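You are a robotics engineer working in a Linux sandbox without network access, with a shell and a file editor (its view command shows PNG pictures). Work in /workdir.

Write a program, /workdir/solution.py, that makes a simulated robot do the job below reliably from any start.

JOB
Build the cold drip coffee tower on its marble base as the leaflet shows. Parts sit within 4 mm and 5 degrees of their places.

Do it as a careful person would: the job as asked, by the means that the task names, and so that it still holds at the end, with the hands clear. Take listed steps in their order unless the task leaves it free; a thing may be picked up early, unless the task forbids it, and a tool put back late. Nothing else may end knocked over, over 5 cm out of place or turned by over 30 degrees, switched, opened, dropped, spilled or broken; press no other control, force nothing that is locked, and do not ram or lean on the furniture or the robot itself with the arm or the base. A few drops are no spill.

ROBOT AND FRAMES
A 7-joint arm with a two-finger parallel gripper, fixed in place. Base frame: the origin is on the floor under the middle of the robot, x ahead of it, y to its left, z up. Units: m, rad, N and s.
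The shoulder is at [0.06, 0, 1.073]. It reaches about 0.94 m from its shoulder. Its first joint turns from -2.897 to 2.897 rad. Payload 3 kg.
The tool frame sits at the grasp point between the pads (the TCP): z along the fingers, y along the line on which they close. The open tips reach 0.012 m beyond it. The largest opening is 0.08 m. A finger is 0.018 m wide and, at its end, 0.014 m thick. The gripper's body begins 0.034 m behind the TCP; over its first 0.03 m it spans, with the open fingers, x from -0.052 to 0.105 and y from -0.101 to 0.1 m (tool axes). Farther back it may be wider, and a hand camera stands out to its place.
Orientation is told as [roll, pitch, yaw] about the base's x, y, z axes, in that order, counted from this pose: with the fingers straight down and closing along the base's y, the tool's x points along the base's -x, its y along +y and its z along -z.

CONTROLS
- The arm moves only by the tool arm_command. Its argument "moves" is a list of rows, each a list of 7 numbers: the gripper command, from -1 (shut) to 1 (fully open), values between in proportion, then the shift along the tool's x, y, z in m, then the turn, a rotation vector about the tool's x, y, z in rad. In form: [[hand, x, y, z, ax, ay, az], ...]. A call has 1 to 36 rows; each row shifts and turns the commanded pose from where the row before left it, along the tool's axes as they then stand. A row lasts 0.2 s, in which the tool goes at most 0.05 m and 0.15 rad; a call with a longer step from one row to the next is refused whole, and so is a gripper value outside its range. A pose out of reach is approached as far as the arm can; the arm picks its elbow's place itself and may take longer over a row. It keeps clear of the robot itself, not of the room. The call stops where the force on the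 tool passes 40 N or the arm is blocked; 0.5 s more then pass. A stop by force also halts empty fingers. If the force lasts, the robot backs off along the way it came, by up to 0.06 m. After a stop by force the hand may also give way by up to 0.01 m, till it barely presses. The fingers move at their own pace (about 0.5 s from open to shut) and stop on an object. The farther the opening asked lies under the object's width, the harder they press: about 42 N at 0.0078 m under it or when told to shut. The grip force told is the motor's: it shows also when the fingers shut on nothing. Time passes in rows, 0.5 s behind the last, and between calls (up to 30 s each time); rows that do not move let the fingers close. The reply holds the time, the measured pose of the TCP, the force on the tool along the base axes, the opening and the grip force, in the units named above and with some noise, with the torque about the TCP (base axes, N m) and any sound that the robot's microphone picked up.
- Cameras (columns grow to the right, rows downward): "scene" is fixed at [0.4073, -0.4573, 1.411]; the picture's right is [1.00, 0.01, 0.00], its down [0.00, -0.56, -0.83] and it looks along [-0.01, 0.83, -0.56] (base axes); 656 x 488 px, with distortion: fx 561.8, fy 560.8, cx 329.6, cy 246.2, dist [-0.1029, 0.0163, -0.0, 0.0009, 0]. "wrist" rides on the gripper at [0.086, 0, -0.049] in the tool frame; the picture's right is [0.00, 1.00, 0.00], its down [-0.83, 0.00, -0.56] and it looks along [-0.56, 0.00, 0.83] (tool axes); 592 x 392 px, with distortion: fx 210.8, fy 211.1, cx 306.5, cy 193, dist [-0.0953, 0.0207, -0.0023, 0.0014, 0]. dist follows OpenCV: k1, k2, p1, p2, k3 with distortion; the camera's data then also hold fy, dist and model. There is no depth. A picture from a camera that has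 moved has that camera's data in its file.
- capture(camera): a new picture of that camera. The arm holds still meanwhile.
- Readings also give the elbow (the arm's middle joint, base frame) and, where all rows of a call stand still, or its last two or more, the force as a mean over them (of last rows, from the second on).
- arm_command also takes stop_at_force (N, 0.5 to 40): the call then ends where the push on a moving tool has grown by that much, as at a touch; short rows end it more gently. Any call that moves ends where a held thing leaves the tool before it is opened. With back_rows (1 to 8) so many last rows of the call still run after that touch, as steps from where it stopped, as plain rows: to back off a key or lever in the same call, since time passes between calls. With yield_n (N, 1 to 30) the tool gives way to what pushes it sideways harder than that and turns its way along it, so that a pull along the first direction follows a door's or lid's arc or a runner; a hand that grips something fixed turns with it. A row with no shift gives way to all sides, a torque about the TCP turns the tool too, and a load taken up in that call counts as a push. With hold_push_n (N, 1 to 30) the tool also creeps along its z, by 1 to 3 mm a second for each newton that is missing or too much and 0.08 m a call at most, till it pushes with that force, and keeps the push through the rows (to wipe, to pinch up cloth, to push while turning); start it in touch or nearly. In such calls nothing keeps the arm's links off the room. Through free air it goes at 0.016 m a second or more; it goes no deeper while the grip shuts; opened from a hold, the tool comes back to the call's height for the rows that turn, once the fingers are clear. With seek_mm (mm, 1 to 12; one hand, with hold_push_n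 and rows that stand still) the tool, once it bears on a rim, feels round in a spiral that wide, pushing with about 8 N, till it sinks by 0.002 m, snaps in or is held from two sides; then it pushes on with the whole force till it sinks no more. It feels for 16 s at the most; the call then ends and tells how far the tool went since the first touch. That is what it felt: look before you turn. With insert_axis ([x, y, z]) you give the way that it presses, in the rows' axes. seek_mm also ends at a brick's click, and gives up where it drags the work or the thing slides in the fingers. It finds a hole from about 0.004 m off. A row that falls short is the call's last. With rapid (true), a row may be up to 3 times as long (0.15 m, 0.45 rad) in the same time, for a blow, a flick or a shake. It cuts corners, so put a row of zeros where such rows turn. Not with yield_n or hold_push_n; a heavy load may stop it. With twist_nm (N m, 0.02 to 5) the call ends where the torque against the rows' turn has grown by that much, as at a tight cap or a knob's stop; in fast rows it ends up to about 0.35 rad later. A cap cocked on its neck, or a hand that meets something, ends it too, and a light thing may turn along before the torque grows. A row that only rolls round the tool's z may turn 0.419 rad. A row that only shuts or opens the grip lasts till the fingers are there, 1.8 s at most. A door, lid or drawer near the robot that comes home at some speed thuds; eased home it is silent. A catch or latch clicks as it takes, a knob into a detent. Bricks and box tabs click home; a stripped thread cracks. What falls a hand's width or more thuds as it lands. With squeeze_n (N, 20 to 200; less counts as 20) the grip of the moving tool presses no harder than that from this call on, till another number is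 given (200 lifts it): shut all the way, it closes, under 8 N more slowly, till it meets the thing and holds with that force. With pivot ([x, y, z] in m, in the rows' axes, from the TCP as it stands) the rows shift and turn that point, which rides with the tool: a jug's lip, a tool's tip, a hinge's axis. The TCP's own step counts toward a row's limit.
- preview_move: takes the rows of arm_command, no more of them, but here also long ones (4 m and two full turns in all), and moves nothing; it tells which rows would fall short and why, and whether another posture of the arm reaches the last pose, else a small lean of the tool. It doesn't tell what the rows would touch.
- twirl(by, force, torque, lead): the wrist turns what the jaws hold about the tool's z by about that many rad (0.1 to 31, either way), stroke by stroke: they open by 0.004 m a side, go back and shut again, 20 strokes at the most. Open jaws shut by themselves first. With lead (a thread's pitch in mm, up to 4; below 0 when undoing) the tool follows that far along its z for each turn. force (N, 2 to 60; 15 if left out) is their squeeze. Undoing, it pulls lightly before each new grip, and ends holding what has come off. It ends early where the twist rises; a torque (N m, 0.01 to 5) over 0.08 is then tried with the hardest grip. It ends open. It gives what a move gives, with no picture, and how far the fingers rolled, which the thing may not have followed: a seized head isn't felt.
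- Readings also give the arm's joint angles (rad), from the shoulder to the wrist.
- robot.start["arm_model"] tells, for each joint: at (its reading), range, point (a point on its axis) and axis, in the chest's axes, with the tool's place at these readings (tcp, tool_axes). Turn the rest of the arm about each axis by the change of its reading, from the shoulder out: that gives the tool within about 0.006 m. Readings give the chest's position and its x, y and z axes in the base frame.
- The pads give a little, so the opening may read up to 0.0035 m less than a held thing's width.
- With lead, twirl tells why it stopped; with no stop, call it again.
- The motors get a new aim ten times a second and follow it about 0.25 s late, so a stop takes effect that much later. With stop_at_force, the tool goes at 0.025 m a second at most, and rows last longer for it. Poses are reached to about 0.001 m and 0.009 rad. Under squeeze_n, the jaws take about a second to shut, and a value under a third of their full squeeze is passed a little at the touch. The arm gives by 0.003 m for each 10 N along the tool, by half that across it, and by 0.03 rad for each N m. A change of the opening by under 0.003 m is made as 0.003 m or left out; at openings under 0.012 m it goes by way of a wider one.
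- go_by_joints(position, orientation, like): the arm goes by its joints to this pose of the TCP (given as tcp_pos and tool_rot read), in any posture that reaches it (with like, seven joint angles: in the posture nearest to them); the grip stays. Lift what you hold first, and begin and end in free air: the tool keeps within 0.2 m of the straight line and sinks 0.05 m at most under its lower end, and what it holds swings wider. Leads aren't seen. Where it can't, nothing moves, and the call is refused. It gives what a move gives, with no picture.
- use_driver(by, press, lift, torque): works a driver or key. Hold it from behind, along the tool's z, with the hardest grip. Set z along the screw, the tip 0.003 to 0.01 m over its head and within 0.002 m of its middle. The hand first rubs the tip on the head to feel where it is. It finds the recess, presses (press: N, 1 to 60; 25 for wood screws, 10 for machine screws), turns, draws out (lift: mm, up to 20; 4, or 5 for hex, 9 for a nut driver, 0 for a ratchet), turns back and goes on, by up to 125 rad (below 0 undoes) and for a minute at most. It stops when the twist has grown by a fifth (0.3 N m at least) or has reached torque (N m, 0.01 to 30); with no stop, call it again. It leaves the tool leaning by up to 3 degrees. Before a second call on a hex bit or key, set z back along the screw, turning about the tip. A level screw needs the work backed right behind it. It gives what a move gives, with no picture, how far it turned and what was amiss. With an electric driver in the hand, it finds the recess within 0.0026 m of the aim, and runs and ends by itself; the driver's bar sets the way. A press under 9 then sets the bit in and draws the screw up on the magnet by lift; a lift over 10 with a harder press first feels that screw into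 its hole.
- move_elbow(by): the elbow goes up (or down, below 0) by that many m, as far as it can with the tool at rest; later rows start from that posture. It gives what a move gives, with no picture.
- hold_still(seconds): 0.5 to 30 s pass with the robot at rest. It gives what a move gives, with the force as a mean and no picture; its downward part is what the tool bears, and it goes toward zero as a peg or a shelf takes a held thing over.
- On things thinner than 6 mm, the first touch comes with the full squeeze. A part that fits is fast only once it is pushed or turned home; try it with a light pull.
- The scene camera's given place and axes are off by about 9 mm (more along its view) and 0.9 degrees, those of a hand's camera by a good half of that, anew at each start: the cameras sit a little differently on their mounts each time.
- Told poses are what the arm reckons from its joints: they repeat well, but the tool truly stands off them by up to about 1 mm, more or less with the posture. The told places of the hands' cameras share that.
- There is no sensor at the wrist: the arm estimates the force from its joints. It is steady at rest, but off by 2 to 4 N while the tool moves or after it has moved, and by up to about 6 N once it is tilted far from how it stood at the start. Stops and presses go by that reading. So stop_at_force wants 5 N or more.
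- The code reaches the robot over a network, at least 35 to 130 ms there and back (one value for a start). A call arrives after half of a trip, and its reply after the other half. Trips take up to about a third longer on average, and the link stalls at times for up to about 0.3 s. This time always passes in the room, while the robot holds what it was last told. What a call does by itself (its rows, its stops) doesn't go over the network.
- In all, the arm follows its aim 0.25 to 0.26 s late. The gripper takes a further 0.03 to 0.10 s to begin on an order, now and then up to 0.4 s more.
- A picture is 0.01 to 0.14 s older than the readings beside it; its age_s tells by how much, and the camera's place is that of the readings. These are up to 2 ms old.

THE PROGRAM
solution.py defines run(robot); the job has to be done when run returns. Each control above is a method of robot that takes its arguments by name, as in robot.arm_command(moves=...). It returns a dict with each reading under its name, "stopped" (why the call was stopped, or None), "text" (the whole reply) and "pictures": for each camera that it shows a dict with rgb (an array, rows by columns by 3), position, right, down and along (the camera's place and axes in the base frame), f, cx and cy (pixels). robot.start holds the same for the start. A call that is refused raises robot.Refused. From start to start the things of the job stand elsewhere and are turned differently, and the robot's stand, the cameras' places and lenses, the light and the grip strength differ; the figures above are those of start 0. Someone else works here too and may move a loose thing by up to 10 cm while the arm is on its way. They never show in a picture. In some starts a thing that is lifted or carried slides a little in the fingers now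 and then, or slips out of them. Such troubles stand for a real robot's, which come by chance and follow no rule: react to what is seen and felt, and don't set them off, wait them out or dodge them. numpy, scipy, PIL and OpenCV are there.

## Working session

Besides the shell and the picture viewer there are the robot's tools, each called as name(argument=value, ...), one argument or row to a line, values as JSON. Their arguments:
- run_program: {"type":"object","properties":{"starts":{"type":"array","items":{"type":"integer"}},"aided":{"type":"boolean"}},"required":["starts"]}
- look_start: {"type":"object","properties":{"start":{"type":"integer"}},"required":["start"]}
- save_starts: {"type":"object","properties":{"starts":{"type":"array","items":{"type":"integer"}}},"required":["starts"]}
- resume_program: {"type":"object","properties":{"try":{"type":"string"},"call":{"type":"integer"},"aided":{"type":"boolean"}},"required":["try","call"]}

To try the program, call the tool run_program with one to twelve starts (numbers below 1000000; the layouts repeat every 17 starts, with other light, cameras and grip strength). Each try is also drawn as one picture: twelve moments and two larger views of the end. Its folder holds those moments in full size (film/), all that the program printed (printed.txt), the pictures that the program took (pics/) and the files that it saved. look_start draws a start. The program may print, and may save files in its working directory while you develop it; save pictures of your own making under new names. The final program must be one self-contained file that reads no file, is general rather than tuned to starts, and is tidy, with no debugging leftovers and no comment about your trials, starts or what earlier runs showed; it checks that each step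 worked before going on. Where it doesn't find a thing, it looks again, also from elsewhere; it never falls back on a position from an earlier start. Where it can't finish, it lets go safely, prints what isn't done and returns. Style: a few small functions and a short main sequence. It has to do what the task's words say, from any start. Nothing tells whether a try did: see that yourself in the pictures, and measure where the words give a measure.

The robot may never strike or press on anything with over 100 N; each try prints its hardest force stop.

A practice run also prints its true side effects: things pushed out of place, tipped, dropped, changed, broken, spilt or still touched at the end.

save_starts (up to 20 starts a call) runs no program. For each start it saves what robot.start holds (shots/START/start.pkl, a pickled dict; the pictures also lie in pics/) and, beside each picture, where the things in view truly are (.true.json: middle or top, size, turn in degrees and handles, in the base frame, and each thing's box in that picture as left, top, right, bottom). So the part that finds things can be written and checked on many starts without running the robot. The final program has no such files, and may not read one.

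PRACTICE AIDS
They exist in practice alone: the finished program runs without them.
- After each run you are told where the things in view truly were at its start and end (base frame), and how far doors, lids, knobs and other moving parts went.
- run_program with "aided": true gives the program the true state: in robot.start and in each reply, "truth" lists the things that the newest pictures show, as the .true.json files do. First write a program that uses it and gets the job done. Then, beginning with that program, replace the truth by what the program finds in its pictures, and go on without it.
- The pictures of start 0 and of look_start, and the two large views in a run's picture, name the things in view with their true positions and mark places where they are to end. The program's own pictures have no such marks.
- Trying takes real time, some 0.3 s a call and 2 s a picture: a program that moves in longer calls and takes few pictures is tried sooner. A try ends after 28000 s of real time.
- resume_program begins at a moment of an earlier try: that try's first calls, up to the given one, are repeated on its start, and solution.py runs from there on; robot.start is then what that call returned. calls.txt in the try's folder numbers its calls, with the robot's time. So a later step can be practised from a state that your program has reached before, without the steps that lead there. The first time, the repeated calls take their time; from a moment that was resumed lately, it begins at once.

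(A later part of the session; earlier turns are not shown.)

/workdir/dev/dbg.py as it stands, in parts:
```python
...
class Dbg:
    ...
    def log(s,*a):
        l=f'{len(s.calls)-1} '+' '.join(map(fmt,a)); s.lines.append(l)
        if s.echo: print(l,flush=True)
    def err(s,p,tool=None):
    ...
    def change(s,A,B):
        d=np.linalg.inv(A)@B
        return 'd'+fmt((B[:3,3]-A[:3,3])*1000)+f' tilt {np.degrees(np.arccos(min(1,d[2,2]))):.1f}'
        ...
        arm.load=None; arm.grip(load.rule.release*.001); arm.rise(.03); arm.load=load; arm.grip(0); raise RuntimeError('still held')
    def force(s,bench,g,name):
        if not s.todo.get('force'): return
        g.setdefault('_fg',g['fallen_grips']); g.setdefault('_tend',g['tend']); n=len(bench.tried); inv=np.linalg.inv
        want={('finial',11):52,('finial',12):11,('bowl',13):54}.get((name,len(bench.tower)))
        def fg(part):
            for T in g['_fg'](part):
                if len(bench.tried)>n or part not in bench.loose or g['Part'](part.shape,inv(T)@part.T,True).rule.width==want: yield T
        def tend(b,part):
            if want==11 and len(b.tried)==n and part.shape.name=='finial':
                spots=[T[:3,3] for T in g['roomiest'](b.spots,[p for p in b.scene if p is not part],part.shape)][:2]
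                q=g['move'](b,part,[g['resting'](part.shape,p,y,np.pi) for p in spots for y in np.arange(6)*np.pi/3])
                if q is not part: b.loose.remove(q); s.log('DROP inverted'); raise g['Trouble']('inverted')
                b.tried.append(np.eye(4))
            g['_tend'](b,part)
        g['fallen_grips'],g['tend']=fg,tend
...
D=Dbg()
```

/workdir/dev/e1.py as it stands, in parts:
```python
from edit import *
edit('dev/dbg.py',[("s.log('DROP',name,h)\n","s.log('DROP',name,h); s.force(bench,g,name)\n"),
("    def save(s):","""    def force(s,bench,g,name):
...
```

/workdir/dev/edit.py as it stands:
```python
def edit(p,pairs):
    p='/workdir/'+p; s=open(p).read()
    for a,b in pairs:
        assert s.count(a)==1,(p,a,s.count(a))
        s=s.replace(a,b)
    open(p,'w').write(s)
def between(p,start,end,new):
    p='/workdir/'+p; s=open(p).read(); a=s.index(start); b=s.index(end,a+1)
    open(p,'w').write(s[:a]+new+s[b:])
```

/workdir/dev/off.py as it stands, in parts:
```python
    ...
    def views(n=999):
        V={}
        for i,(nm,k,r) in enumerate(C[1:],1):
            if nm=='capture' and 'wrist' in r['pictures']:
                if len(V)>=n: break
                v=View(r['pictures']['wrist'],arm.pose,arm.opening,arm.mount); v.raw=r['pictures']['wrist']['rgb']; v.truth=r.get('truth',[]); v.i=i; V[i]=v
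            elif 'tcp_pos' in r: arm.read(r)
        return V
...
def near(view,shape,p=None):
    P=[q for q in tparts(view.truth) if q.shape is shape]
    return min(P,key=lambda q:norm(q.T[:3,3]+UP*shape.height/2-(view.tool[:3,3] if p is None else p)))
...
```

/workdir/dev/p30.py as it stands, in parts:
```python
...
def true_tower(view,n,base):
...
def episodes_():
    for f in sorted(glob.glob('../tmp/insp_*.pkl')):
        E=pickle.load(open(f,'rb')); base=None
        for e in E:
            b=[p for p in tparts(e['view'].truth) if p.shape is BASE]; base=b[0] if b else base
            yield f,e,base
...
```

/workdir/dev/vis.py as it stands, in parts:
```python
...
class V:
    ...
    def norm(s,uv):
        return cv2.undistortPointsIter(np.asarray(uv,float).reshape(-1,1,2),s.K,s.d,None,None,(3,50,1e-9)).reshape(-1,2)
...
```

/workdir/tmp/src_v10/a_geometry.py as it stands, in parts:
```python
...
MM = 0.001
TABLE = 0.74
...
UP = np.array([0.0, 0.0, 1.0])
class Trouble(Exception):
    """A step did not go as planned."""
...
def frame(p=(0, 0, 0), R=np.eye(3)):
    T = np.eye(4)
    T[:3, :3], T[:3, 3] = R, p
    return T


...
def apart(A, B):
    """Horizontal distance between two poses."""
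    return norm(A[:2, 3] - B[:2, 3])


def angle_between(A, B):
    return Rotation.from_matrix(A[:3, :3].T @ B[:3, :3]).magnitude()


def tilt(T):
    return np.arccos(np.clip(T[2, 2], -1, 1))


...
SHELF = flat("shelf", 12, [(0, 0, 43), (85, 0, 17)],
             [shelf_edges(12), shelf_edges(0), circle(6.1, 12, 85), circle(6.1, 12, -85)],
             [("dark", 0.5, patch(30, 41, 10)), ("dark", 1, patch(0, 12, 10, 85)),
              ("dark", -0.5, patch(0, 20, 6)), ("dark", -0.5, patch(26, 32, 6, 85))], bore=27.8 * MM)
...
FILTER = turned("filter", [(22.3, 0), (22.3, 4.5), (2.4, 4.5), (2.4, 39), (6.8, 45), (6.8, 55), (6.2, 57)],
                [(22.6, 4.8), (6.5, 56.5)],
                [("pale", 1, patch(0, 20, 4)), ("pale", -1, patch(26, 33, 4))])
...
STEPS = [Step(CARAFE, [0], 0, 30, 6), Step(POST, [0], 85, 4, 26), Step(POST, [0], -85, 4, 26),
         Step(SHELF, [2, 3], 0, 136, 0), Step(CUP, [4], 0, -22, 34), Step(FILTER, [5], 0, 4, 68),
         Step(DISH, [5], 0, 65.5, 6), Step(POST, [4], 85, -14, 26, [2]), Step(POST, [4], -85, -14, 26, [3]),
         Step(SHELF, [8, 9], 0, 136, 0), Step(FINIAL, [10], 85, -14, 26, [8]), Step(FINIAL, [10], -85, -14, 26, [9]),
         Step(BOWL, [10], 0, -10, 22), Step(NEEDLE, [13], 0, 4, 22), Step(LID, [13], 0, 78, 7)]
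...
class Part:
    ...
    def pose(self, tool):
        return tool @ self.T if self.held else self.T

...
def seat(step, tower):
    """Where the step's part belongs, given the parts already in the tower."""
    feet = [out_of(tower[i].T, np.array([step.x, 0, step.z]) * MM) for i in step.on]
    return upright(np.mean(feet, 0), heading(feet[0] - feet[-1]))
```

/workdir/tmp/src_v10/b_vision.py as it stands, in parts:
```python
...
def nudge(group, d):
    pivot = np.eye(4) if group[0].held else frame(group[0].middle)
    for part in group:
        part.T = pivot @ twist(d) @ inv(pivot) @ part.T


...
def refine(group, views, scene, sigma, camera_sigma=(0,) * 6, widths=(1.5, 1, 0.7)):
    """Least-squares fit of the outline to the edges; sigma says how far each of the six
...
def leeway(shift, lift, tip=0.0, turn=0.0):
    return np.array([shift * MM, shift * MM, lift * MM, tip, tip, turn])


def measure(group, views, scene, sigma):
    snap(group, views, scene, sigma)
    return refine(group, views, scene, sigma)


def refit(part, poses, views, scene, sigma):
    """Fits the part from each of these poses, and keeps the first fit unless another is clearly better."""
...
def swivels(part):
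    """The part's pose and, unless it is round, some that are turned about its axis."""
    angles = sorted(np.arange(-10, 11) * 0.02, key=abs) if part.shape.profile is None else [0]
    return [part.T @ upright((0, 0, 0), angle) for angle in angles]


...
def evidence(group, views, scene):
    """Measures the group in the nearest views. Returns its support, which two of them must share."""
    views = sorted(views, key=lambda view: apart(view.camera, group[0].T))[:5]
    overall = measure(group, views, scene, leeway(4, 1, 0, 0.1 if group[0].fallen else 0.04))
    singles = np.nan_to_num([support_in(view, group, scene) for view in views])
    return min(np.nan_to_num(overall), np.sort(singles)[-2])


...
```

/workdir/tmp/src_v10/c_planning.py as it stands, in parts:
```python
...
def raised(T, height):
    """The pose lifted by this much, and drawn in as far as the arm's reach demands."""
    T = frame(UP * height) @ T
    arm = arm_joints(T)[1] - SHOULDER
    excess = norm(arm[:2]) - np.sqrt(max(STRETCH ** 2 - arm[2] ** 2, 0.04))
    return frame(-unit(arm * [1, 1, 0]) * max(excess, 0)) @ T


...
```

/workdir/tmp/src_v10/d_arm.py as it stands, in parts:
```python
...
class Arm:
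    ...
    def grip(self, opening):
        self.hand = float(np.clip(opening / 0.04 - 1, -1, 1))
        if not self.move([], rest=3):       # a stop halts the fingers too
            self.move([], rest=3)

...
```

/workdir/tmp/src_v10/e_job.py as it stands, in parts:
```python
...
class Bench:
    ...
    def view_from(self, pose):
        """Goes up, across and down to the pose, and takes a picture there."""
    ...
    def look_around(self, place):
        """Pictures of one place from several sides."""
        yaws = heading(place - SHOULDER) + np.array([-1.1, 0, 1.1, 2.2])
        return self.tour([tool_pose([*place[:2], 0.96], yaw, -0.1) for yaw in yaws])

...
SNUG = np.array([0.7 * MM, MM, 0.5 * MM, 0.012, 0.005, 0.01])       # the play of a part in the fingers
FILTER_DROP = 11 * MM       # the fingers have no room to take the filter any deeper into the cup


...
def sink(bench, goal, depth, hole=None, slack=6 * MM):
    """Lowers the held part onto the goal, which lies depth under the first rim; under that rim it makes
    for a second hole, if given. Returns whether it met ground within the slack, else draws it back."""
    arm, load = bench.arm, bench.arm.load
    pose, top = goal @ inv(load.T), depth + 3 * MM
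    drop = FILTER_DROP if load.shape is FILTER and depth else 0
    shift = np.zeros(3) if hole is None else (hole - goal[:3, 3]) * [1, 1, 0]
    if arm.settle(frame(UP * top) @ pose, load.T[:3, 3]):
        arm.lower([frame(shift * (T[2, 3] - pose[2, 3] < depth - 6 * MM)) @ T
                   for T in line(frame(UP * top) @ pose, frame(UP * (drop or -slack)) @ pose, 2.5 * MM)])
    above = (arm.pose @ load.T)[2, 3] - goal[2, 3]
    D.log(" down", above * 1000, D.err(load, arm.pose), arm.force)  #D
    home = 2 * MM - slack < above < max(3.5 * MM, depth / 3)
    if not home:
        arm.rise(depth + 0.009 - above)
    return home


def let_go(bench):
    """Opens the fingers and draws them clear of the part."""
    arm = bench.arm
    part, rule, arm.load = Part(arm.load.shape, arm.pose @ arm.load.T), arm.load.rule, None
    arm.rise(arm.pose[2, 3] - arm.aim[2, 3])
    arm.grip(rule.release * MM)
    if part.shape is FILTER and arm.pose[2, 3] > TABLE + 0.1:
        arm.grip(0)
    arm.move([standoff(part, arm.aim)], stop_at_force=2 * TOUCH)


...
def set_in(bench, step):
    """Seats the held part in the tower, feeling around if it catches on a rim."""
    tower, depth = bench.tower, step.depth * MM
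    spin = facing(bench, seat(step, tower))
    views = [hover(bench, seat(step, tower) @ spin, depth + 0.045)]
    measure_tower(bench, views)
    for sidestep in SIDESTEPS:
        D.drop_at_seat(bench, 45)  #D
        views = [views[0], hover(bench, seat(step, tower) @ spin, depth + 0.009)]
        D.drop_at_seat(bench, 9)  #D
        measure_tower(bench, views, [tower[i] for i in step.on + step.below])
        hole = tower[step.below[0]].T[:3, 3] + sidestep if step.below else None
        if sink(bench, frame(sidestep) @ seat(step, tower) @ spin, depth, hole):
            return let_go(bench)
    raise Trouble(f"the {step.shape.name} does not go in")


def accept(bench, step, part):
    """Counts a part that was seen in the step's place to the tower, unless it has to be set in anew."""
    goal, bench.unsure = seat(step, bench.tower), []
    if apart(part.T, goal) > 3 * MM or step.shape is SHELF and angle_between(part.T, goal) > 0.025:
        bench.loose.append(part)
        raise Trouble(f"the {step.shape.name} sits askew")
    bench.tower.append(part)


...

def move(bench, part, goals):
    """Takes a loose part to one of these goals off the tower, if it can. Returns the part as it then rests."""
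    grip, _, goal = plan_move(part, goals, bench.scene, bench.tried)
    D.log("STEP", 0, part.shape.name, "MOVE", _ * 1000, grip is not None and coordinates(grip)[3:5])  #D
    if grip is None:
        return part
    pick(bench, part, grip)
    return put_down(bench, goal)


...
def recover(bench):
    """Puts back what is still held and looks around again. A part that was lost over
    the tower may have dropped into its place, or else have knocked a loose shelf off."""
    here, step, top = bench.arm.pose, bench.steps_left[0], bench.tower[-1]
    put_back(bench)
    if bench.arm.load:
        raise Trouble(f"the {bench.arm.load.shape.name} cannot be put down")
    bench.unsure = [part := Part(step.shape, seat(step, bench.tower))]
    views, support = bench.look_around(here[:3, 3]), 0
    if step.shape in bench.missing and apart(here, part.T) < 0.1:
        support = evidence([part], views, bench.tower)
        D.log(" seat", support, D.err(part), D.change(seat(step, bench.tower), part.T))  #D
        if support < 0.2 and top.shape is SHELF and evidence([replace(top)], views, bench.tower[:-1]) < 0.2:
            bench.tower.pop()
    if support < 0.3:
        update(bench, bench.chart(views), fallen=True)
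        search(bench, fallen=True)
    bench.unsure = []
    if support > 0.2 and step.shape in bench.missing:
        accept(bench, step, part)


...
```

```bash
cd /workdir/dev; cat > p31.py <<'EOF'
from p30 import *
def top_of(tower):
    k=[i for i,p in enumerate(tower) if p.shape is SHELF]
    return k[-1] if k else len(tower)
def fit(tower,views,load,step,how):
    tower=[replace(p) for p in tower]; k=top_of(tower); scene=tower+[load]
    for vs in (views[:1],views):
        if how=='split':
            measure(tower,vs,scene,leeway(1,.7,0,.006))
            for g in (tower[:k],tower[k:]): measure(g,vs,scene,leeway(1.5,0,0,.01))
        elif how=='top':
            measure(tower[k:],vs,scene,leeway(1.5,0.7,0,.01)) if 0 else None
            measure(tower,vs,scene,leeway(1,.7,0,.006)); measure(tower[k:],vs,scene,leeway(1.5,0,0,.01))
        else: measure(tower,vs,scene,leeway(1,.7,0,.006))
    for i in step.on+step.below: refine([tower[i]],views,scene,leeway(.4,0,0,.005))
    return seat(step,tower)[:2,3],(tower[step.below[0]].T[:2,3] if step.below else np.zeros(2))
R=defaultdict(list); rng=np.random.default_rng(0); t0=time.time()
for f,e,base in episodes_():
    n=e['n']
    if n not in (5,6,7,8,9,11,12) or time.time()-t0>500 or int(f.split('start')[1][:-4])%2: continue
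    step=STEPS[n-1]; views=e['hover']; tower=true_tower(views[-1],n,base); tower.pop(); 
    load=near(views[-1],step.shape); load=Part(step.shape,inv(views[-1].tool)@frame(UP*.001)@load.T,True)
    true=seat(step,tower)[:2,3],(tower[step.below[0]].T[:2,3] if step.below else np.zeros(2))
    nudge(tower,[0,0,.001,0,0,0]); off=[replace(p) for p in tower]; a=rng.uniform(0,6.3); nudge(off[top_of(off):],[.003*np.cos(a),.003*np.sin(a),0,0,0,0])
    row=[]
    for how in ('whole','top','split'):
        for T in (tower,off):
            g=fit(T,views,load,step,how); row+=[norm(g[0]-true[0])*1000,norm(g[1]-true[1])*1000]
    R[n].append(row)
np.set_printoptions(precision=1)
for n,r in sorted(R.items()):
    r=np.array(r); print(n,STEPS[n-1].shape.name,len(r))
    for j,how in enumerate(('whole','top','split')): print('   ',how,'in place: mean',r[:,4*j:4*j+2].mean(0),'max',r[:,4*j:4*j+2].max(0),' slid 3: mean',r[:,4*j+2:4*j+4].mean(0),'max',r[:,4*j+2:4*j+4].max(0))
EOF
OMP_NUM_THREADS=1 timeout 575 python3 p31.py
```

```text
5 cup 9
    whole in place: mean [0.7 0. ] max [1.5 0. ]  slid 3: mean [0.9 0. ] max [1.7 0. ]
    top in place: mean [0.7 0. ] max [1.5 0. ]  slid 3: mean [0.8 0. ] max [1.5 0. ]
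    split in place: mean [0.8 0. ] max [1.5 0. ]  slid 3: mean [0.7 0. ] max [1.5 0. ]
6 filter 8
    whole in place: mean [0.8 0. ] max [1.5 0. ]  slid 3: mean [0.9 0. ] max [1.5 0. ]
    top in place: mean [0.8 0. ] max [1.5 0. ]  slid 3: mean [0.9 0. ] max [1.5 0. ]
    split in place: mean [0.8 0. ] max [1.5 0. ]  slid 3: mean [0.9 0. ] max [1.5 0. ]
7 dish 8
    whole in place: mean [0.7 0. ] max [1.5 0. ]  slid 3: mean [0.7 0. ] max [1.5 0. ]
    top in place: mean [0.7 0. ] max [1.5 0. ]  slid 3: mean [0.7 0. ] max [1.5 0. ]
    split in place: mean [0.7 0. ] max [1.5 0. ]  slid 3: mean [0.7 0. ] max [1.5 0. ]
8 post 8
    whole in place: mean [0.7 0.6] max [1.1 1. ]  slid 3: mean [0.8 2.5] max [1.3 3.7]
    top in place: mean [0.7 0.6] max [1.2 0.9]  slid 3: mean [0.8 2.4] max [1.2 3.7]
    split in place: mean [0.7 0.9] max [1.2 2.6]  slid 3: mean [0.8 1.1] max [1.2 2.9]
9 post 8
    whole in place: mean [0.8 0.9] max [1.4 1.8]  slid 3: mean [0.9 1.8] max [1.6 2.8]
    top in place: mean [0.8 0.9] max [1.4 1.6]  slid 3: mean [0.8 1.6] max [1.5 2.7]
    split in place: mean [0.8 1.1] max [1.4 1.7]  slid 3: mean [0.8 1.1] max [1.5 1.7]
11 finial 8
    whole in place: mean [0.9 0.7] max [1.5 1.4]  slid 3: mean [1.5 1.7] max [2.6 3.2]
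    top in place: mean [0.9 0.7] max [1.5 1.4]  slid 3: mean [1.  1.5] max [2.2 3.1]
    split in place: mean [0.9 0.7] max [1.5 1.7]  slid 3: mean [1.  0.7] max [1.8 1.5]
12 finial 8
    whole in place: mean [0.6 0.6] max [1.4 1.1]  slid 3: mean [1.4 1. ] max [2.8 2.6]
    top in place: mean [0.6 0.6] max [1.4 1.1]  slid 3: mean [0.8 0.8] max [1.6 1.8]
    split in place: mean [0.6 0.6] max [1.4 1.1]  slid 3: mean [0.7 0.6] max [1.5 1.3]
```

```bash
cd /workdir; rm -f tmp/insp_03[0-1]*; cat > tmp/ed1.py <<'EOF'
import sys; sys.path.insert(0,'dev')
from edit import *
P='src/e_job.py'
edit(P,[
('''FILTER_DROP = 11 * MM       # the fingers have no room to take the filter any deeper into the cup
''','''FILTER_DROP = 19 * MM       # any deeper into the cup, the fingers would have no room to let go of the filter
SHALLOW = 10 * MM           # in a seat under this depth, a part can catch on the rim with one side
LEAN = 0.045                # it then leans by more than this
'''),
('''    home = 2 * MM - slack < above < max(3.5 * MM, depth / 3)
''','''    home = abs(above) < 2 * MM if 0 < depth < SHALLOW else 2 * MM - slack < above < max(3.5 * MM, depth / 3)
    home = D.home(bench, home)  #D
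'''),
('''    if part.shape is FILTER and arm.pose[2, 3] > TABLE + 0.1:
        arm.grip(0)
''',''),
('''        hole = tower[step.below[0]]''','''        sidestep = D.aside(bench, sidestep)  #D
        hole = tower[step.below[0]]'''),
('''            return let_go(bench)
''','''            D.drag(bench, globals())  #D
            return let_go(bench)
'''),
])
between(P,'def accept(','def move(','''def seated(bench, step, views):
    """The step's part in its place, or as it leans there if it has caught on the rim."""
    part, leaning = (Part(step.shape, seat(step, bench.tower)) for _ in range(2))
    seen = 0 < step.depth * MM < SHALLOW and measure([leaning], views, bench.parts, leeway(1, 1.5, 0.05)) > 0.3
    D.log(" leans", seen, np.degrees(tilt(leaning.T)), D.err(leaning))  #D
    return leaning if seen and tilt(leaning.T) > LEAN else part


def look_in_seat(bench, step, views):
    """The step's part as measured in several views, and its support. The top shelf
    can slide until it is pinned, so it is first measured apart from what bears it."""
    top = max((i for i, part in enumerate(bench.tower) if part.shape is SHELF), default=0)
    for group in filter(None, (bench.tower[:top], bench.tower[top:])):
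        measure(group, views, bench.tower, leeway(2, 0, 0, 0.01))
        D.log(" group", D.err(group[0]))  #D
    part = seated(bench, step, views)
    return part, evidence([part], views, bench.tower)


def accept(bench, step, part):
    """Counts a part that was seen in the step's place to the tower, unless it has to be set in anew."""
    goal, bench.unsure = seat(step, bench.tower), []
    turned_aside = angle_between(part.T, goal) > 0.025 if step.shape is SHELF else tilt(part.T) > LEAN
    if turned_aside or apart(part.T, goal) > 3.5 * MM:
        bench.loose.append(part)
        raise Trouble(f"the {step.shape.name} sits askew")
    bench.tower.append(part)


def inspect(bench, step):
    """Looks at the part that was just set in, from several sides if need be."""
    view = bench.view_from(raised(bench.arm.pose, 0.02))
    bench.unsure = [Part(step.shape, seat(step, bench.tower))]
    measure(bench.tower, [view], bench.parts + bench.unsure, leeway(1, 0.7, 0, 0.006))
    part = seated(bench, step, [view])
    support = refit(part, swivels(part), [view], bench.parts, leeway(0.6, 0, 0, 0.01))
    D.log(" placed", support, D.err(part), D.change(seat(step, bench.tower), part.T))  #D
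    if not support > 0.2:
        part, support = look_in_seat(bench, step, [view] + bench.look_around(part.middle))
        D.log(" seat", support, D.err(part), D.change(seat(step, bench.tower), part.T))  #D
    if not support > 0.2:
        raise Trouble(f"the {step.shape.name} is not seen in its place")
    accept(bench, step, part)


''')
edit(P,[('''        support = evidence([part], views, bench.tower)
''','''        part, support = look_in_seat(bench, step, views)
''')])
edit('dev/dbg.py',[('''    def force(s,bench,g,name):''','''    def once(s,bench,key):
        key+=str(len(bench.tower)); done=s.__dict__.setdefault('done',set())
        if key not in s.todo or (id(bench),key) in done: return False
        done.add((id(bench),key)); return s.rng.uniform()<s.todo[key]
    def aside(s,bench,sidestep):
        s.bypass=False
        if not s.once(bench,'aside'): return sidestep
        a=s.rng.uniform(0,6.3); d=s.rng.uniform(.0025,.0035)*np.array([np.cos(a),np.sin(a),0]); s.bypass=s.rng.uniform()<.6
        s.log('HOOK aside',d*1000,'bypass',s.bypass); return d
    def home(s,bench,home):
        b=getattr(s,'bypass',False); s.bypass=False
        return home or b
    def drag(s,bench,g):
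        if not s.once(bench,'drag'): return
        a=s.rng.uniform(0,6.3); d=s.rng.uniform(.004,.007)*np.array([np.cos(a),np.sin(a),0]); s.log('HOOK drag',d*1000); arm=bench.arm
        arm.move([g['frame'](d+[0,0,.003])@arm.pose],rest=2,stop_at_force=8); arm.move([g['frame']([0,0,-.003])@arm.aim],stop_at_force=8)
    def force(s,bench,g,name):''')])
EOF
cat dev/edit.py; python3 tmp/ed1.py && python3 dev/build.py && echo '{"aside1":0.5,"aside7":0.7,"aside15":0.7,"drag5":0.35}' > dev/drops.json; sed -n '/^def recover/,/^def assemble/p' src/e_job.py; cat dev/brief.sh
```

```text
def edit(p,pairs):
    p='/workdir/'+p; s=open(p).read()
    for a,b in pairs:
        assert s.count(a)==1,(p,a,s.count(a))
        s=s.replace(a,b)
    open(p,'w').write(s)
def between(p,start,end,new):
    p='/workdir/'+p; s=open(p).read(); a=s.index(start); b=s.index(end,a+1)
    open(p,'w').write(s[:a]+new+s[b:])
1482 lines
def recover(bench):
    """Puts back what is still held and looks around again. A part that was lost over
    the tower may have dropped into its place, or else have knocked a loose shelf off."""
    here, step, top = bench.arm.pose, bench.steps_left[0], bench.tower[-1]
    put_back(bench)
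    if bench.arm.load:
        raise Trouble(f"the {bench.arm.load.shape.name} cannot be put down")
    bench.unsure = [part := Part(step.shape, seat(step, bench.tower))]
    views, support = bench.look_around(here[:3, 3]), 0
    if step.shape in bench.missing and apart(here, part.T) < 0.1:
        part, support = look_in_seat(bench, step, views)
        D.log(" seat", support, D.err(part), D.change(seat(step, bench.tower), part.T))  #D
        if support < 0.2 and top.shape is SHELF and evidence([replace(top)], views, bench.tower[:-1]) < 0.2:
            bench.tower.pop()
    if support < 0.3:
        update(bench, bench.chart(views), fallen=True)
        search(bench, fallen=True)
    bench.unsure = []
    if support > 0.2 and step.shape in bench.missing:
        accept(bench, step, part)


def assemble(bench):
#!/bin/bash
# events only
for d in "$@"; do echo "== $d"; grep -E 'TROUBLE|DROP|FALLEN|MOVE|bed|SLID|TIPPED|stopped|HEARD|missing \([a-z]|miss [0-9][0-9]|ASIDE|followed' /workdir/runs/$d/log.txt | sed -E 's/found \(.{80,}\) missing/missing/' | cut -c1-190; done
```

run_program(
  starts=[238,255,239,240,241,242,243,244,245,246],
  aided=true,
)

```text
start 238: the program ran to its end; ended at 1056 s after 783 calls; force stops 0; side effects: none; picture: runs/054_start238/film.png
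truly, at the start (base frame, m): marble tower base middle [0.429, 0.436, 0.758], turned 84.0 degrees; walnut post middle [0.692, 0.449, 0.81], turned -44.0 degrees; walnut post middle [0.728, 0.414, 0.81], turned -44.0 degrees; walnut post middle [0.764, 0.38, 0.81], turned -44.0 degrees; walnut post middle [0.8, 0.345, 0.81], turned -44.0 degrees; walnut ring shelf middle [0.711, 0.231, 0.746], turned -44.0 degrees; brass finial middle [0.497, 0.609, 0.766], turned -15.0 degrees; walnut ring shelf middle [0.583, 0.196, 0.746], turned -44.0 degrees; brass finial middle [0.583, 0.343, 0.766], turned 32.0 degrees; small glass carafe middle [0.329, 0.614, 0.781], turned 41.0 degrees; glass grounds cup middle [0.582, 0.562, 0.776], turned -130.0 degrees; steel filter disc middle [0.126, 0.609, 0.768], turned 71.0 degrees; white drip dish middle [0.22, 0.523, 0.749], turned 168.0 degrees; glass water bowl middle [0.423, 0.693, 0.782], turned -37.0 degrees; red valve needle middle [0.745, 0.324, 0.775], turned -44.0 degrees; walnut tower lid middle [0.224, 0.674, 0.756], turned -40.0 degrees
truly, at the end (base frame, m): marble tower base middle [0.429, 0.436, 0.758], turned 84.0 degrees; walnut post middle [0.438, 0.52, 0.812], turned 0.0 degrees; walnut post middle [0.42, 0.351, 0.812], turned 2.0 degrees; walnut post middle [0.438, 0.52, 0.934], turned 34.0 degrees; walnut post middle [0.42, 0.351, 0.934], turned -29.0 degrees; walnut ring shelf middle [0.429, 0.436, 1.008], turned 84.0 degrees; brass finial middle [0.438, 0.521, 1.014], turned -1.0 degrees; walnut ring shelf middle [0.429, 0.436, 0.886], turned 84.0 degrees; brass finial middle [0.42, 0.351, 1.014], turned 77.0 degrees; small glass carafe middle [0.429, 0.436, 0.811], turned 26.0 degrees; glass grounds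 cup middle [0.428, 0.435, 0.894], turned -130.0 degrees; steel filter disc middle [0.428, 0.436, 0.89], turned 39.0 degrees; white drip dish middle [0.428, 0.435, 0.932], turned 140.0 degrees; glass water bowl middle [0.43, 0.436, 1.034], turned -54.0 degrees; walnut tower lid middle [0.43, 0.436, 1.086], turned -70.0 degrees

start 255: the program ran to its end; ended at 1064 s after 751 calls; force stops 0; side effects: none; picture: runs/054_start255/film.png
truly, at the start (base frame, m): marble tower base middle [0.429, 0.436, 0.758], turned 84.0 degrees; walnut post middle [0.692, 0.449, 0.81], turned -44.0 degrees; walnut post middle [0.728, 0.414, 0.81], turned -44.0 degrees; walnut post middle [0.764, 0.38, 0.81], turned -44.0 degrees; walnut post middle [0.8, 0.345, 0.81], turned -44.0 degrees; walnut ring shelf middle [0.711, 0.231, 0.746], turned -44.0 degrees; brass finial middle [0.497, 0.609, 0.766], turned -16.0 degrees; walnut ring shelf middle [0.583, 0.196, 0.746], turned -44.0 degrees; brass finial middle [0.583, 0.343, 0.766], turned 32.0 degrees; small glass carafe middle [0.329, 0.614, 0.781], turned 41.0 degrees; glass grounds cup middle [0.582, 0.562, 0.776], turned -130.0 degrees; steel filter disc middle [0.127, 0.609, 0.768], turned 70.0 degrees; white drip dish middle [0.22, 0.523, 0.749], turned 168.0 degrees; glass water bowl middle [0.424, 0.693, 0.782], turned -37.0 degrees; red valve needle middle [0.745, 0.323, 0.775], turned -44.0 degrees; walnut tower lid middle [0.224, 0.674, 0.756], turned -40.0 degrees
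truly, at the end (base frame, m): marble tower base middle [0.429, 0.436, 0.758], turned 84.0 degrees; walnut post middle [0.439, 0.52, 0.812], turned 3.0 degrees; walnut post middle [0.42, 0.351, 0.812], turned 2.0 degrees; walnut post middle [0.439, 0.52, 0.934], turned 30.0 degrees; walnut post middle [0.42, 0.352, 0.934], turned -29.0 degrees; walnut ring shelf middle [0.43, 0.436, 1.008], turned 84.0 degrees; brass finial middle [0.439, 0.521, 1.014], turned 0.0 degrees; walnut ring shelf middle [0.429, 0.436, 0.886], turned 84.0 degrees; brass finial middle [0.42, 0.352, 1.014], turned 77.0 degrees; small glass carafe middle [0.43, 0.435, 0.811], turned 32.0 degrees; glass grounds cup middle [0.43, 0.435, 0.894], turned -128.0 degrees; steel filter disc middle [0.431, 0.436, 0.89], turned 30.0 degrees; white drip dish middle [0.43, 0.436, 0.932], turned 139.0 degrees; glass water bowl middle [0.43, 0.436, 1.034], turned -54.0 degrees; red valve needle middle [0.43, 0.436, 1.031], turned -9.0 degrees; walnut tower lid middle [0.429, 0.436, 1.086], turned -101.0 degrees

start 239: the program ran to its end; ended at 1007 s after 736 calls; force stops 0; side effects: none; picture: runs/054_start239/film.png
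truly, at the start (base frame, m): marble tower base middle [0.284, 0.522, 0.758], turned -42.0 degrees; walnut post middle [0.576, 0.439, 0.81], turned -45.0 degrees; walnut post middle [0.612, 0.403, 0.81], turned -45.0 degrees; walnut post middle [0.647, 0.368, 0.81], turned -45.0 degrees; walnut post middle [0.683, 0.333, 0.81], turned -45.0 degrees; walnut ring shelf middle [0.534, 0.256, 0.746], turned -43.0 degrees; brass finial middle [0.495, 0.457, 0.766], turned -10.0 degrees; walnut ring shelf middle [0.423, 0.22, 0.746], turned -41.0 degrees; brass finial middle [0.701, 0.212, 0.766], turned 51.0 degrees; small glass carafe middle [0.319, 0.675, 0.781], turned 134.0 degrees; glass grounds cup middle [0.169, 0.437, 0.776], turned 72.0 degrees; steel filter disc middle [0.278, 0.36, 0.768], turned -178.0 degrees; white drip dish middle [0.032, 0.595, 0.749], turned -34.0 degrees; glass water bowl middle [0.155, 0.646, 0.782], turned 135.0 degrees; red valve needle middle [0.627, 0.312, 0.775], turned -45.0 degrees; walnut tower lid middle [0.078, 0.745, 0.756], turned 117.0 degrees
truly, at the end (base frame, m): marble tower base middle [0.284, 0.522, 0.758], turned -42.0 degrees; walnut post middle [0.22, 0.579, 0.812], turned 61.0 degrees; walnut post middle [0.348, 0.466, 0.934], turned -15.0 degrees; walnut post middle [0.22, 0.579, 0.934], turned -58.0 degrees; walnut post middle [0.348, 0.466, 0.812], turned -29.0 degrees; walnut ring shelf middle [0.284, 0.523, 1.008], turned -41.0 degrees; brass finial middle [0.348, 0.466, 1.014], turned -55.0 degrees; walnut ring shelf middle [0.284, 0.522, 0.886], turned -42.0 degrees; brass finial middle [0.22, 0.579, 1.014], turned 114.0 degrees; small glass carafe middle [0.284, 0.522, 0.811], turned 114.0 degrees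; glass grounds cup middle [0.284, 0.523, 0.894], turned 60.0 degrees; steel filter disc middle [0.285, 0.523, 0.89], turned -167.0 degrees; white drip dish middle [0.284, 0.523, 0.932], turned -34.0 degrees; glass water bowl middle [0.283, 0.522, 1.034], turned 118.0 degrees; red valve needle middle [0.284, 0.523, 1.031], turned -1.0 degrees; walnut tower lid middle [0.284, 0.523, 1.086], turned 103.0 degrees

start 240: the program ran to its end; ended at 1036 s after 775 calls; force stops 0; side effects: none; picture: runs/054_start240/film.png
truly, at the start (base frame, m): marble tower base middle [0.563, 0.122, 0.758], turned -94.0 degrees; walnut post middle [0.657, -0.055, 0.81], turned -90.0 degrees; walnut post middle [0.657, -0.105, 0.81], turned -90.0 degrees; walnut post middle [0.657, -0.155, 0.81], turned -90.0 degrees; walnut post middle [0.657, -0.205, 0.81], turned -90.0 degrees; walnut ring shelf middle [0.513, -0.177, 0.746], turned -89.0 degrees; brass finial middle [0.457, 0.176, 0.766], turned -62.0 degrees; walnut ring shelf middle [0.408, -0.104, 0.746], turned -85.0 degrees; brass finial middle [0.603, -0.105, 0.768], turned -90.0 degrees; small glass carafe middle [0.577, 0.354, 0.781], turned 77.0 degrees; glass grounds cup middle [0.378, 0.116, 0.776], turned -145.0 degrees; steel filter disc middle [0.413, 0.291, 0.768], turned -94.0 degrees; white drip dish middle [0.383, 0.439, 0.749], turned 166.0 degrees; glass water bowl middle [0.617, 0.529, 0.782], turned -146.0 degrees; red valve needle middle [0.603, -0.18, 0.775], turned -90.0 degrees; walnut tower lid middle [0.442, 0.558, 0.756], turned -81.0 degrees
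truly, at the end (base frame, m): marble tower base middle [0.563, 0.122, 0.758], turned -94.0 degrees; walnut post middle [0.556, 0.037, 0.934], turned -75.0 degrees; walnut post middle [0.569, 0.207, 0.934], turned -91.0 degrees; walnut post middle [0.556, 0.037, 0.812], turned -91.0 degrees; walnut post middle [0.569, 0.207, 0.812], turned -16.0 degrees; walnut ring shelf middle [0.563, 0.122, 1.008], turned -94.0 degrees; brass finial middle [0.556, 0.037, 1.014], turned -74.0 degrees; walnut ring shelf middle [0.562, 0.122, 0.886], turned -94.0 degrees; brass finial middle [0.569, 0.207, 1.014], turned -14.0 degrees; small glass carafe middle [0.562, 0.122, 0.811], turned 63.0 degrees; glass grounds cup middle [0.562, 0.121, 0.894], turned -144.0 degrees; steel filter disc middle [0.562, 0.122, 0.89], turned -123.0 degrees; white drip dish middle [0.562, 0.12, 0.932], turned 137.0 degrees; glass water bowl middle [0.562, 0.123, 1.034], turned -177.0 degrees; red valve needle middle [0.562, 0.123, 1.031], turned -58.0 degrees; walnut tower lid middle [0.562, 0.124, 1.086], turned -96.0 degrees

start 241: the program ran to its end; ended at 1079 s after 755 calls; force stops 0; side effects: none; picture: runs/054_start241/film.png
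truly, at the start (base frame, m): marble tower base middle [0.345, 0.451, 0.758], turned -64.0 degrees; walnut post middle [0.539, 0.39, 0.81], turned -45.0 degrees; walnut post middle [0.574, 0.355, 0.81], turned -45.0 degrees; walnut post middle [0.61, 0.32, 0.81], turned -45.0 degrees; walnut post middle [0.645, 0.284, 0.81], turned -45.0 degrees; walnut ring shelf middle [0.529, 0.197, 0.746], turned -41.0 degrees; brass finial middle [0.683, 0.222, 0.766], turned 112.0 degrees; walnut ring shelf middle [0.379, 0.183, 0.746], turned -41.0 degrees; brass finial middle [0.27, 0.272, 0.766], turned -61.0 degrees; small glass carafe middle [0.238, 0.63, 0.781], turned -180.0 degrees; glass grounds cup middle [0.181, 0.388, 0.776], turned 179.0 degrees; steel filter disc middle [-0.002, 0.537, 0.768], turned 91.0 degrees; white drip dish middle [0.113, 0.511, 0.749], turned 66.0 degrees; glass water bowl middle [0.122, 0.762, 0.782], turned -57.0 degrees; red valve needle middle [0.589, 0.264, 0.775], turned -45.0 degrees; walnut tower lid middle [0.064, 0.643, 0.756], turned -45.0 degrees
truly, at the end (base frame, m): marble tower base middle [0.345, 0.451, 0.758], turned -64.0 degrees; walnut post middle [0.382, 0.375, 0.934], turned -28.0 degrees; walnut post middle [0.307, 0.528, 0.934], turned -45.0 degrees; walnut post middle [0.383, 0.375, 0.812], turned -44.0 degrees; walnut post middle [0.307, 0.527, 0.812], turned 14.0 degrees; walnut ring shelf middle [0.345, 0.452, 1.008], turned -64.0 degrees; brass finial middle [0.382, 0.375, 1.014], turned 143.0 degrees; walnut ring shelf middle [0.345, 0.451, 0.886], turned -64.0 degrees; brass finial middle [0.308, 0.528, 1.014], turned -47.0 degrees; small glass carafe middle [0.344, 0.452, 0.811], turned 158.0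 degrees; glass grounds cup middle [0.345, 0.45, 0.894], turned 163.0 degrees; steel filter disc middle [0.345, 0.451, 0.89], turned 59.0 degrees; white drip dish middle [0.344, 0.451, 0.932], turned 38.0 degrees; glass water bowl middle [0.345, 0.452, 1.034], turned -86.0 degrees; red valve needle middle [0.345, 0.452, 1.031], turned -14.0 degrees; walnut tower lid middle [0.344, 0.451, 1.086], turned -109.0 degrees

start 242: the program ran to its end; ended at 978 s after 749 calls; force stops 0; side effects: none; picture: runs/054_start242/film.png
truly, at the start (base frame, m): marble tower base middle [0.441, 0.115, 0.758], turned 72.0 degrees; walnut post middle [0.666, -0.118, 0.81], turned -92.0 degrees; walnut post middle [0.664, -0.168, 0.81], turned -92.0 degrees; walnut post middle [0.662, -0.218, 0.81], turned -92.0 degrees; walnut post middle [0.66, -0.268, 0.81], turned -92.0 degrees; walnut ring shelf middle [0.513, -0.244, 0.746], turned -85.0 degrees; brass finial middle [0.639, 0.108, 0.766], turned -173.0 degrees; walnut ring shelf middle [0.397, -0.138, 0.746], turned -91.0 degrees; brass finial middle [0.699, 0.1, 0.766], turned -49.0 degrees; small glass carafe middle [0.616, 0.286, 0.781], turned -111.0 degrees; glass grounds cup middle [0.609, 0.003, 0.776], turned -26.0 degrees; steel filter disc middle [0.603, 0.178, 0.768], turned -148.0 degrees; white drip dish middle [0.45, 0.366, 0.749], turned -109.0 degrees; glass water bowl middle [0.598, 0.404, 0.782], turned -85.0 degrees; red valve needle middle [0.607, -0.241, 0.775], turned -92.0 degrees; walnut tower lid middle [0.461, 0.491, 0.756], turned -66.0 degrees
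truly, at the end (base frame, m): marble tower base middle [0.441, 0.115, 0.758], turned 72.0 degrees; walnut post middle [0.416, 0.034, 0.934], turned -74.0 degrees; walnut post middle [0.468, 0.196, 0.934], turned -108.0 degrees; walnut post middle [0.416, 0.034, 0.812], turned -166.0 degrees; walnut post middle [0.467, 0.196, 0.812], turned -17.0 degrees; walnut ring shelf middle [0.442, 0.115, 1.008], turned -108.0 degrees; brass finial middle [0.468, 0.196, 1.014], turned -157.0 degrees; walnut ring shelf middle [0.442, 0.115, 0.886], turned -108.0 degrees; brass finial middle [0.415, 0.034, 1.014], turned -48.0 degrees; small glass carafe middle [0.442, 0.117, 0.812], turned -126.0 degrees; glass grounds cup middle [0.443, 0.114, 0.894], turned -14.0 degrees; steel filter disc middle [0.442, 0.115, 0.89], turned -143.0 degrees; white drip dish middle [0.442, 0.114, 0.932], turned -137.0 degrees; glass water bowl middle [0.442, 0.115, 1.034], turned -101.0 degrees; walnut tower lid middle [0.442, 0.115, 1.086], turned -97.0 degrees

start 243: the program ran to its end; ended at 977 s after 731 calls; force stops 0; side effects: none; picture: runs/054_start243/film.png
truly, at the start (base frame, m): marble tower base middle [0.608, 0.167, 0.758], turned -93.0 degrees; walnut post middle [0.707, -0.005, 0.81], turned -90.0 degrees; walnut post middle [0.707, -0.055, 0.81], turned -90.0 degrees; walnut post middle [0.707, -0.105, 0.81], turned -90.0 degrees; walnut post middle [0.707, -0.155, 0.81], turned -90.0 degrees; walnut ring shelf middle [0.56, -0.12, 0.746], turned -87.0 degrees; brass finial middle [0.452, 0.112, 0.766], turned -63.0 degrees; walnut ring shelf middle [0.443, -0.046, 0.746], turned -90.0 degrees; brass finial middle [0.779, 0.196, 0.766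], turned -32.0 degrees; small glass carafe middle [0.587, 0.344, 0.781], turned -97.0 degrees; glass grounds cup middle [0.451, 0.387, 0.776], turned 19.0 degrees; steel filter disc middle [0.466, 0.179, 0.768], turned -169.0 degrees; white drip dish middle [0.472, 0.264, 0.749], turned 133.0 degrees; glass water bowl middle [0.598, 0.539, 0.782], turned -86.0 degrees; red valve needle middle [0.653, -0.13, 0.775], turned -90.0 degrees; walnut tower lid middle [0.45, 0.541, 0.756], turned -86.0 degrees
truly, at the end (base frame, m): marble tower base middle [0.608, 0.167, 0.758], turned -93.0 degrees; walnut post middle [0.604, 0.082, 0.934], turned -76.0 degrees; walnut post middle [0.612, 0.252, 0.934], turned -136.0 degrees; walnut post middle [0.604, 0.082, 0.812], turned -92.0 degrees; walnut post middle [0.612, 0.252, 0.812], turned -149.0 degrees; walnut ring shelf middle [0.608, 0.167, 1.008], turned -93.0 degrees; brass finial middle [0.612, 0.252, 1.014], turned -62.0 degrees; walnut ring shelf middle [0.608, 0.167, 0.886], turned -93.0 degrees; brass finial middle [0.604, 0.082, 1.014], turned -77.0 degrees; small glass carafe middle [0.608, 0.167, 0.811], turned -112.0 degrees; glass grounds cup middle [0.607, 0.167, 0.894], turned -12.0 degrees; steel filter disc middle [0.608, 0.167, 0.89], turned -169.0 degrees; white drip dish middle [0.607, 0.167, 0.932], turned 117.0 degrees; glass water bowl middle [0.608, 0.167, 1.034], turned -118.0 degrees; red valve needle middle [0.608, 0.167, 1.031], turned -60.0 degrees; walnut tower lid middle [0.608, 0.167, 1.086], turned -117.0 degrees

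start 244: the program ran to its end; ended at 1015 s after 764 calls; force stops 0; side effects: none; picture: runs/054_start244/film.png
truly, at the start (base frame, m): marble tower base middle [0.643, 0.193, 0.758], turned 89.0 degrees; walnut post middle [0.756, -0.037, 0.81], turned -87.0 degrees; walnut post middle [0.759, -0.087, 0.81], turned -87.0 degrees; walnut post middle [0.761, -0.137, 0.81], turned -87.0 degrees; walnut post middle [0.764, -0.187, 0.81], turned -87.0 degrees; walnut ring shelf middle [0.613, -0.126, 0.746], turned -92.0 degrees; brass finial middle [0.485, -0.187, 0.766], turned -105.0 degrees; walnut ring shelf middle [0.513, -0.03, 0.746], turned -92.0 degrees; brass finial middle [0.473, 0.11, 0.766], turned 65.0 degrees; small glass carafe middle [0.698, 0.401, 0.781], turned -96.0 degrees; glass grounds cup middle [0.528, 0.425, 0.776], turned 128.0 degrees; steel filter disc middle [0.5, 0.283, 0.768], turned 19.0 degrees; white drip dish middle [0.499, 0.53, 0.749], turned -148.0 degrees; glass water bowl middle [0.735, 0.521, 0.782], turned -90.0 degrees; red valve needle middle [0.709, -0.165, 0.775], turned -87.0 degrees; walnut tower lid middle [0.609, 0.586, 0.756], turned 174.0 degrees
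truly, at the end (base frame, m): marble tower base middle [0.643, 0.193, 0.758], turned 89.0 degrees; walnut post middle [0.644, 0.278, 0.812], turned 18.0 degrees; walnut post middle [0.642, 0.108, 0.812], turned -13.0 degrees; walnut post middle [0.644, 0.277, 0.934], turned 4.0 degrees; walnut post middle [0.642, 0.107, 0.934], turned -58.0 degrees; walnut ring shelf middle [0.643, 0.193, 0.886], turned -91.0 degrees; brass finial middle [0.642, 0.108, 1.014], turned -75.0 degrees; walnut ring shelf middle [0.643, 0.193, 1.008], turned -91.0 degrees; brass finial middle [0.644, 0.278, 1.014], turned 81.0 degrees; small glass carafe middle [0.644, 0.193, 0.812], turned -116.0 degrees; glass grounds cup middle [0.643, 0.193, 0.894], turned 100.0 degrees; steel filter disc middle [0.644, 0.194, 0.89], turned 9.0 degrees; white drip dish middle [0.644, 0.193, 0.932], turned -178.0 degrees; glass water bowl middle [0.644, 0.194, 1.034], turned -108.0 degrees; walnut tower lid middle [0.644, 0.194, 1.086], turned 144.0 degrees

start 245: the program ran to its end; ended at 1080 s after 817 calls; force stops 0; side effects: none; picture: runs/054_start245/film.png
truly, at the start (base frame, m): marble tower base middle [0.247, 0.559, 0.758], turned -43.0 degrees; walnut post middle [0.484, 0.456, 0.81], turned -47.0 degrees; walnut post middle [0.518, 0.42, 0.81], turned -47.0 degrees; walnut post middle [0.553, 0.383, 0.81], turned -47.0 degrees; walnut post middle [0.587, 0.347, 0.81], turned -47.0 degrees; walnut ring shelf middle [0.481, 0.248, 0.746], turned -50.0 degrees; brass finial middle [0.343, 0.597, 0.766], turned -47.0 degrees; walnut ring shelf middle [0.306, 0.268, 0.746], turned -40.0 degrees; brass finial middle [0.311, 0.403, 0.766], turned 166.0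 degrees; small glass carafe middle [0.146, 0.696, 0.781], turned -135.0 degrees; glass grounds cup middle [-0.076, 0.701, 0.776], turned 2.0 degrees; steel filter disc middle [0.006, 0.651, 0.768], turned 74.0 degrees; white drip dish middle [0.07, 0.554, 0.749], turned -140.0 degrees; glass water bowl middle [0.024, 0.828, 0.782], turned 152.0 degrees; red valve needle middle [0.53, 0.328, 0.775], turned -47.0 degrees; walnut tower lid middle [0.135, 0.407, 0.756], turned 171.0 degrees
truly, at the end (base frame, m): marble tower base middle [0.247, 0.559, 0.758], turned -43.0 degrees; walnut post middle [0.31, 0.501, 0.934], turned -33.0 degrees; walnut post middle [0.185, 0.616, 0.934], turned -48.0 degrees; walnut post middle [0.31, 0.501, 0.812], turned -46.0 degrees; walnut post middle [0.185, 0.616, 0.812], turned -105.0 degrees; walnut ring shelf middle [0.248, 0.558, 1.008], turned -42.0 degrees; brass finial middle [0.185, 0.616, 1.014], turned -33.0 degrees; walnut ring shelf middle [0.247, 0.558, 0.886], turned -43.0 degrees; brass finial middle [0.31, 0.501, 1.014], turned 155.0 degrees; small glass carafe middle [0.248, 0.557, 0.812], turned -150.0 degrees; glass grounds cup middle [0.247, 0.559, 0.894], turned -27.0 degrees; steel filter disc middle [0.246, 0.56, 0.89], turned 56.0 degrees; white drip dish middle [0.247, 0.56, 0.932], turned -154.0 degrees; glass water bowl middle [0.248, 0.558, 1.034], turned 88.0 degrees; red valve needle middle [0.248, 0.558, 1.031], turned -2.0 degrees; walnut tower lid middle [0.249, 0.558, 1.086], turned 155.0 degrees

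start 246: the program ran to its end; ended at 1082 s after 790 calls; force stops 0; side effects: none; picture: runs/054_start246/film.png
truly, at the start (base frame, m): marble tower base middle [0.369, 0.577, 0.758], turned 45.0 degrees; walnut post middle [0.609, 0.461, 0.81], turned -45.0 degrees; walnut post middle [0.645, 0.426, 0.81], turned -45.0 degrees; walnut post middle [0.68, 0.39, 0.81], turned -45.0 degrees; walnut post middle [0.716, 0.355, 0.81], turned -45.0 degrees; walnut ring shelf middle [0.603, 0.19, 0.746], turned 156.0 degrees; brass finial middle [0.494, 0.456, 0.766], turned -57.0 degrees; walnut ring shelf middle [0.411, 0.337, 0.746], turned 105.0 degrees; brass finial middle [0.789, 0.284, 0.766], turned 151.0 degrees; small glass carafe middle [0.316, 0.708, 0.781], turned -44.0 degrees; glass grounds cup middle [0.227, 0.642, 0.776], turned -43.0 degrees; steel filter disc middle [0.245, 0.447, 0.768], turned 103.0 degrees; white drip dish middle [0.142, 0.566, 0.749], turned 137.0 degrees; glass water bowl middle [0.14, 0.725, 0.782], turned -49.0 degrees; red valve needle middle [0.66, 0.335, 0.775], turned -45.0 degrees; walnut tower lid middle [0.068, 0.635, 0.756], turned -47.0 degrees
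truly, at the end (base frame, m): marble tower base middle [0.369, 0.577, 0.758], turned 45.0 degrees; walnut post middle [0.43, 0.637, 0.812], turned 60.0 degrees; walnut post middle [0.309, 0.517, 0.812], turned 61.0 degrees; walnut post middle [0.31, 0.517, 0.934], turned -1.0 degrees; walnut ring shelf middle [0.37, 0.577, 0.886], turned -135.0 degrees; brass finial middle [0.429, 0.637, 1.014], turned -42.0 degrees; walnut ring shelf middle [0.369, 0.577, 1.008], turned 45.0 degrees; brass finial middle [0.31, 0.518, 1.014], turned -163.0 degrees; small glass carafe middle [0.37, 0.577, 0.811], turned -60.0 degrees; glass grounds cup middle [0.37, 0.578, 0.894], turned -72.0 degrees; white drip dish middle [0.37, 0.578, 0.932], turned 56.0 degrees; glass water bowl middle [0.369, 0.578, 1.034], turned -66.0 degrees; red valve needle middle [0.37, 0.578, 1.031], turned -12.0 degrees; walnut tower lid middle [0.369, 0.578, 1.086], turned -64.0 degrees
```

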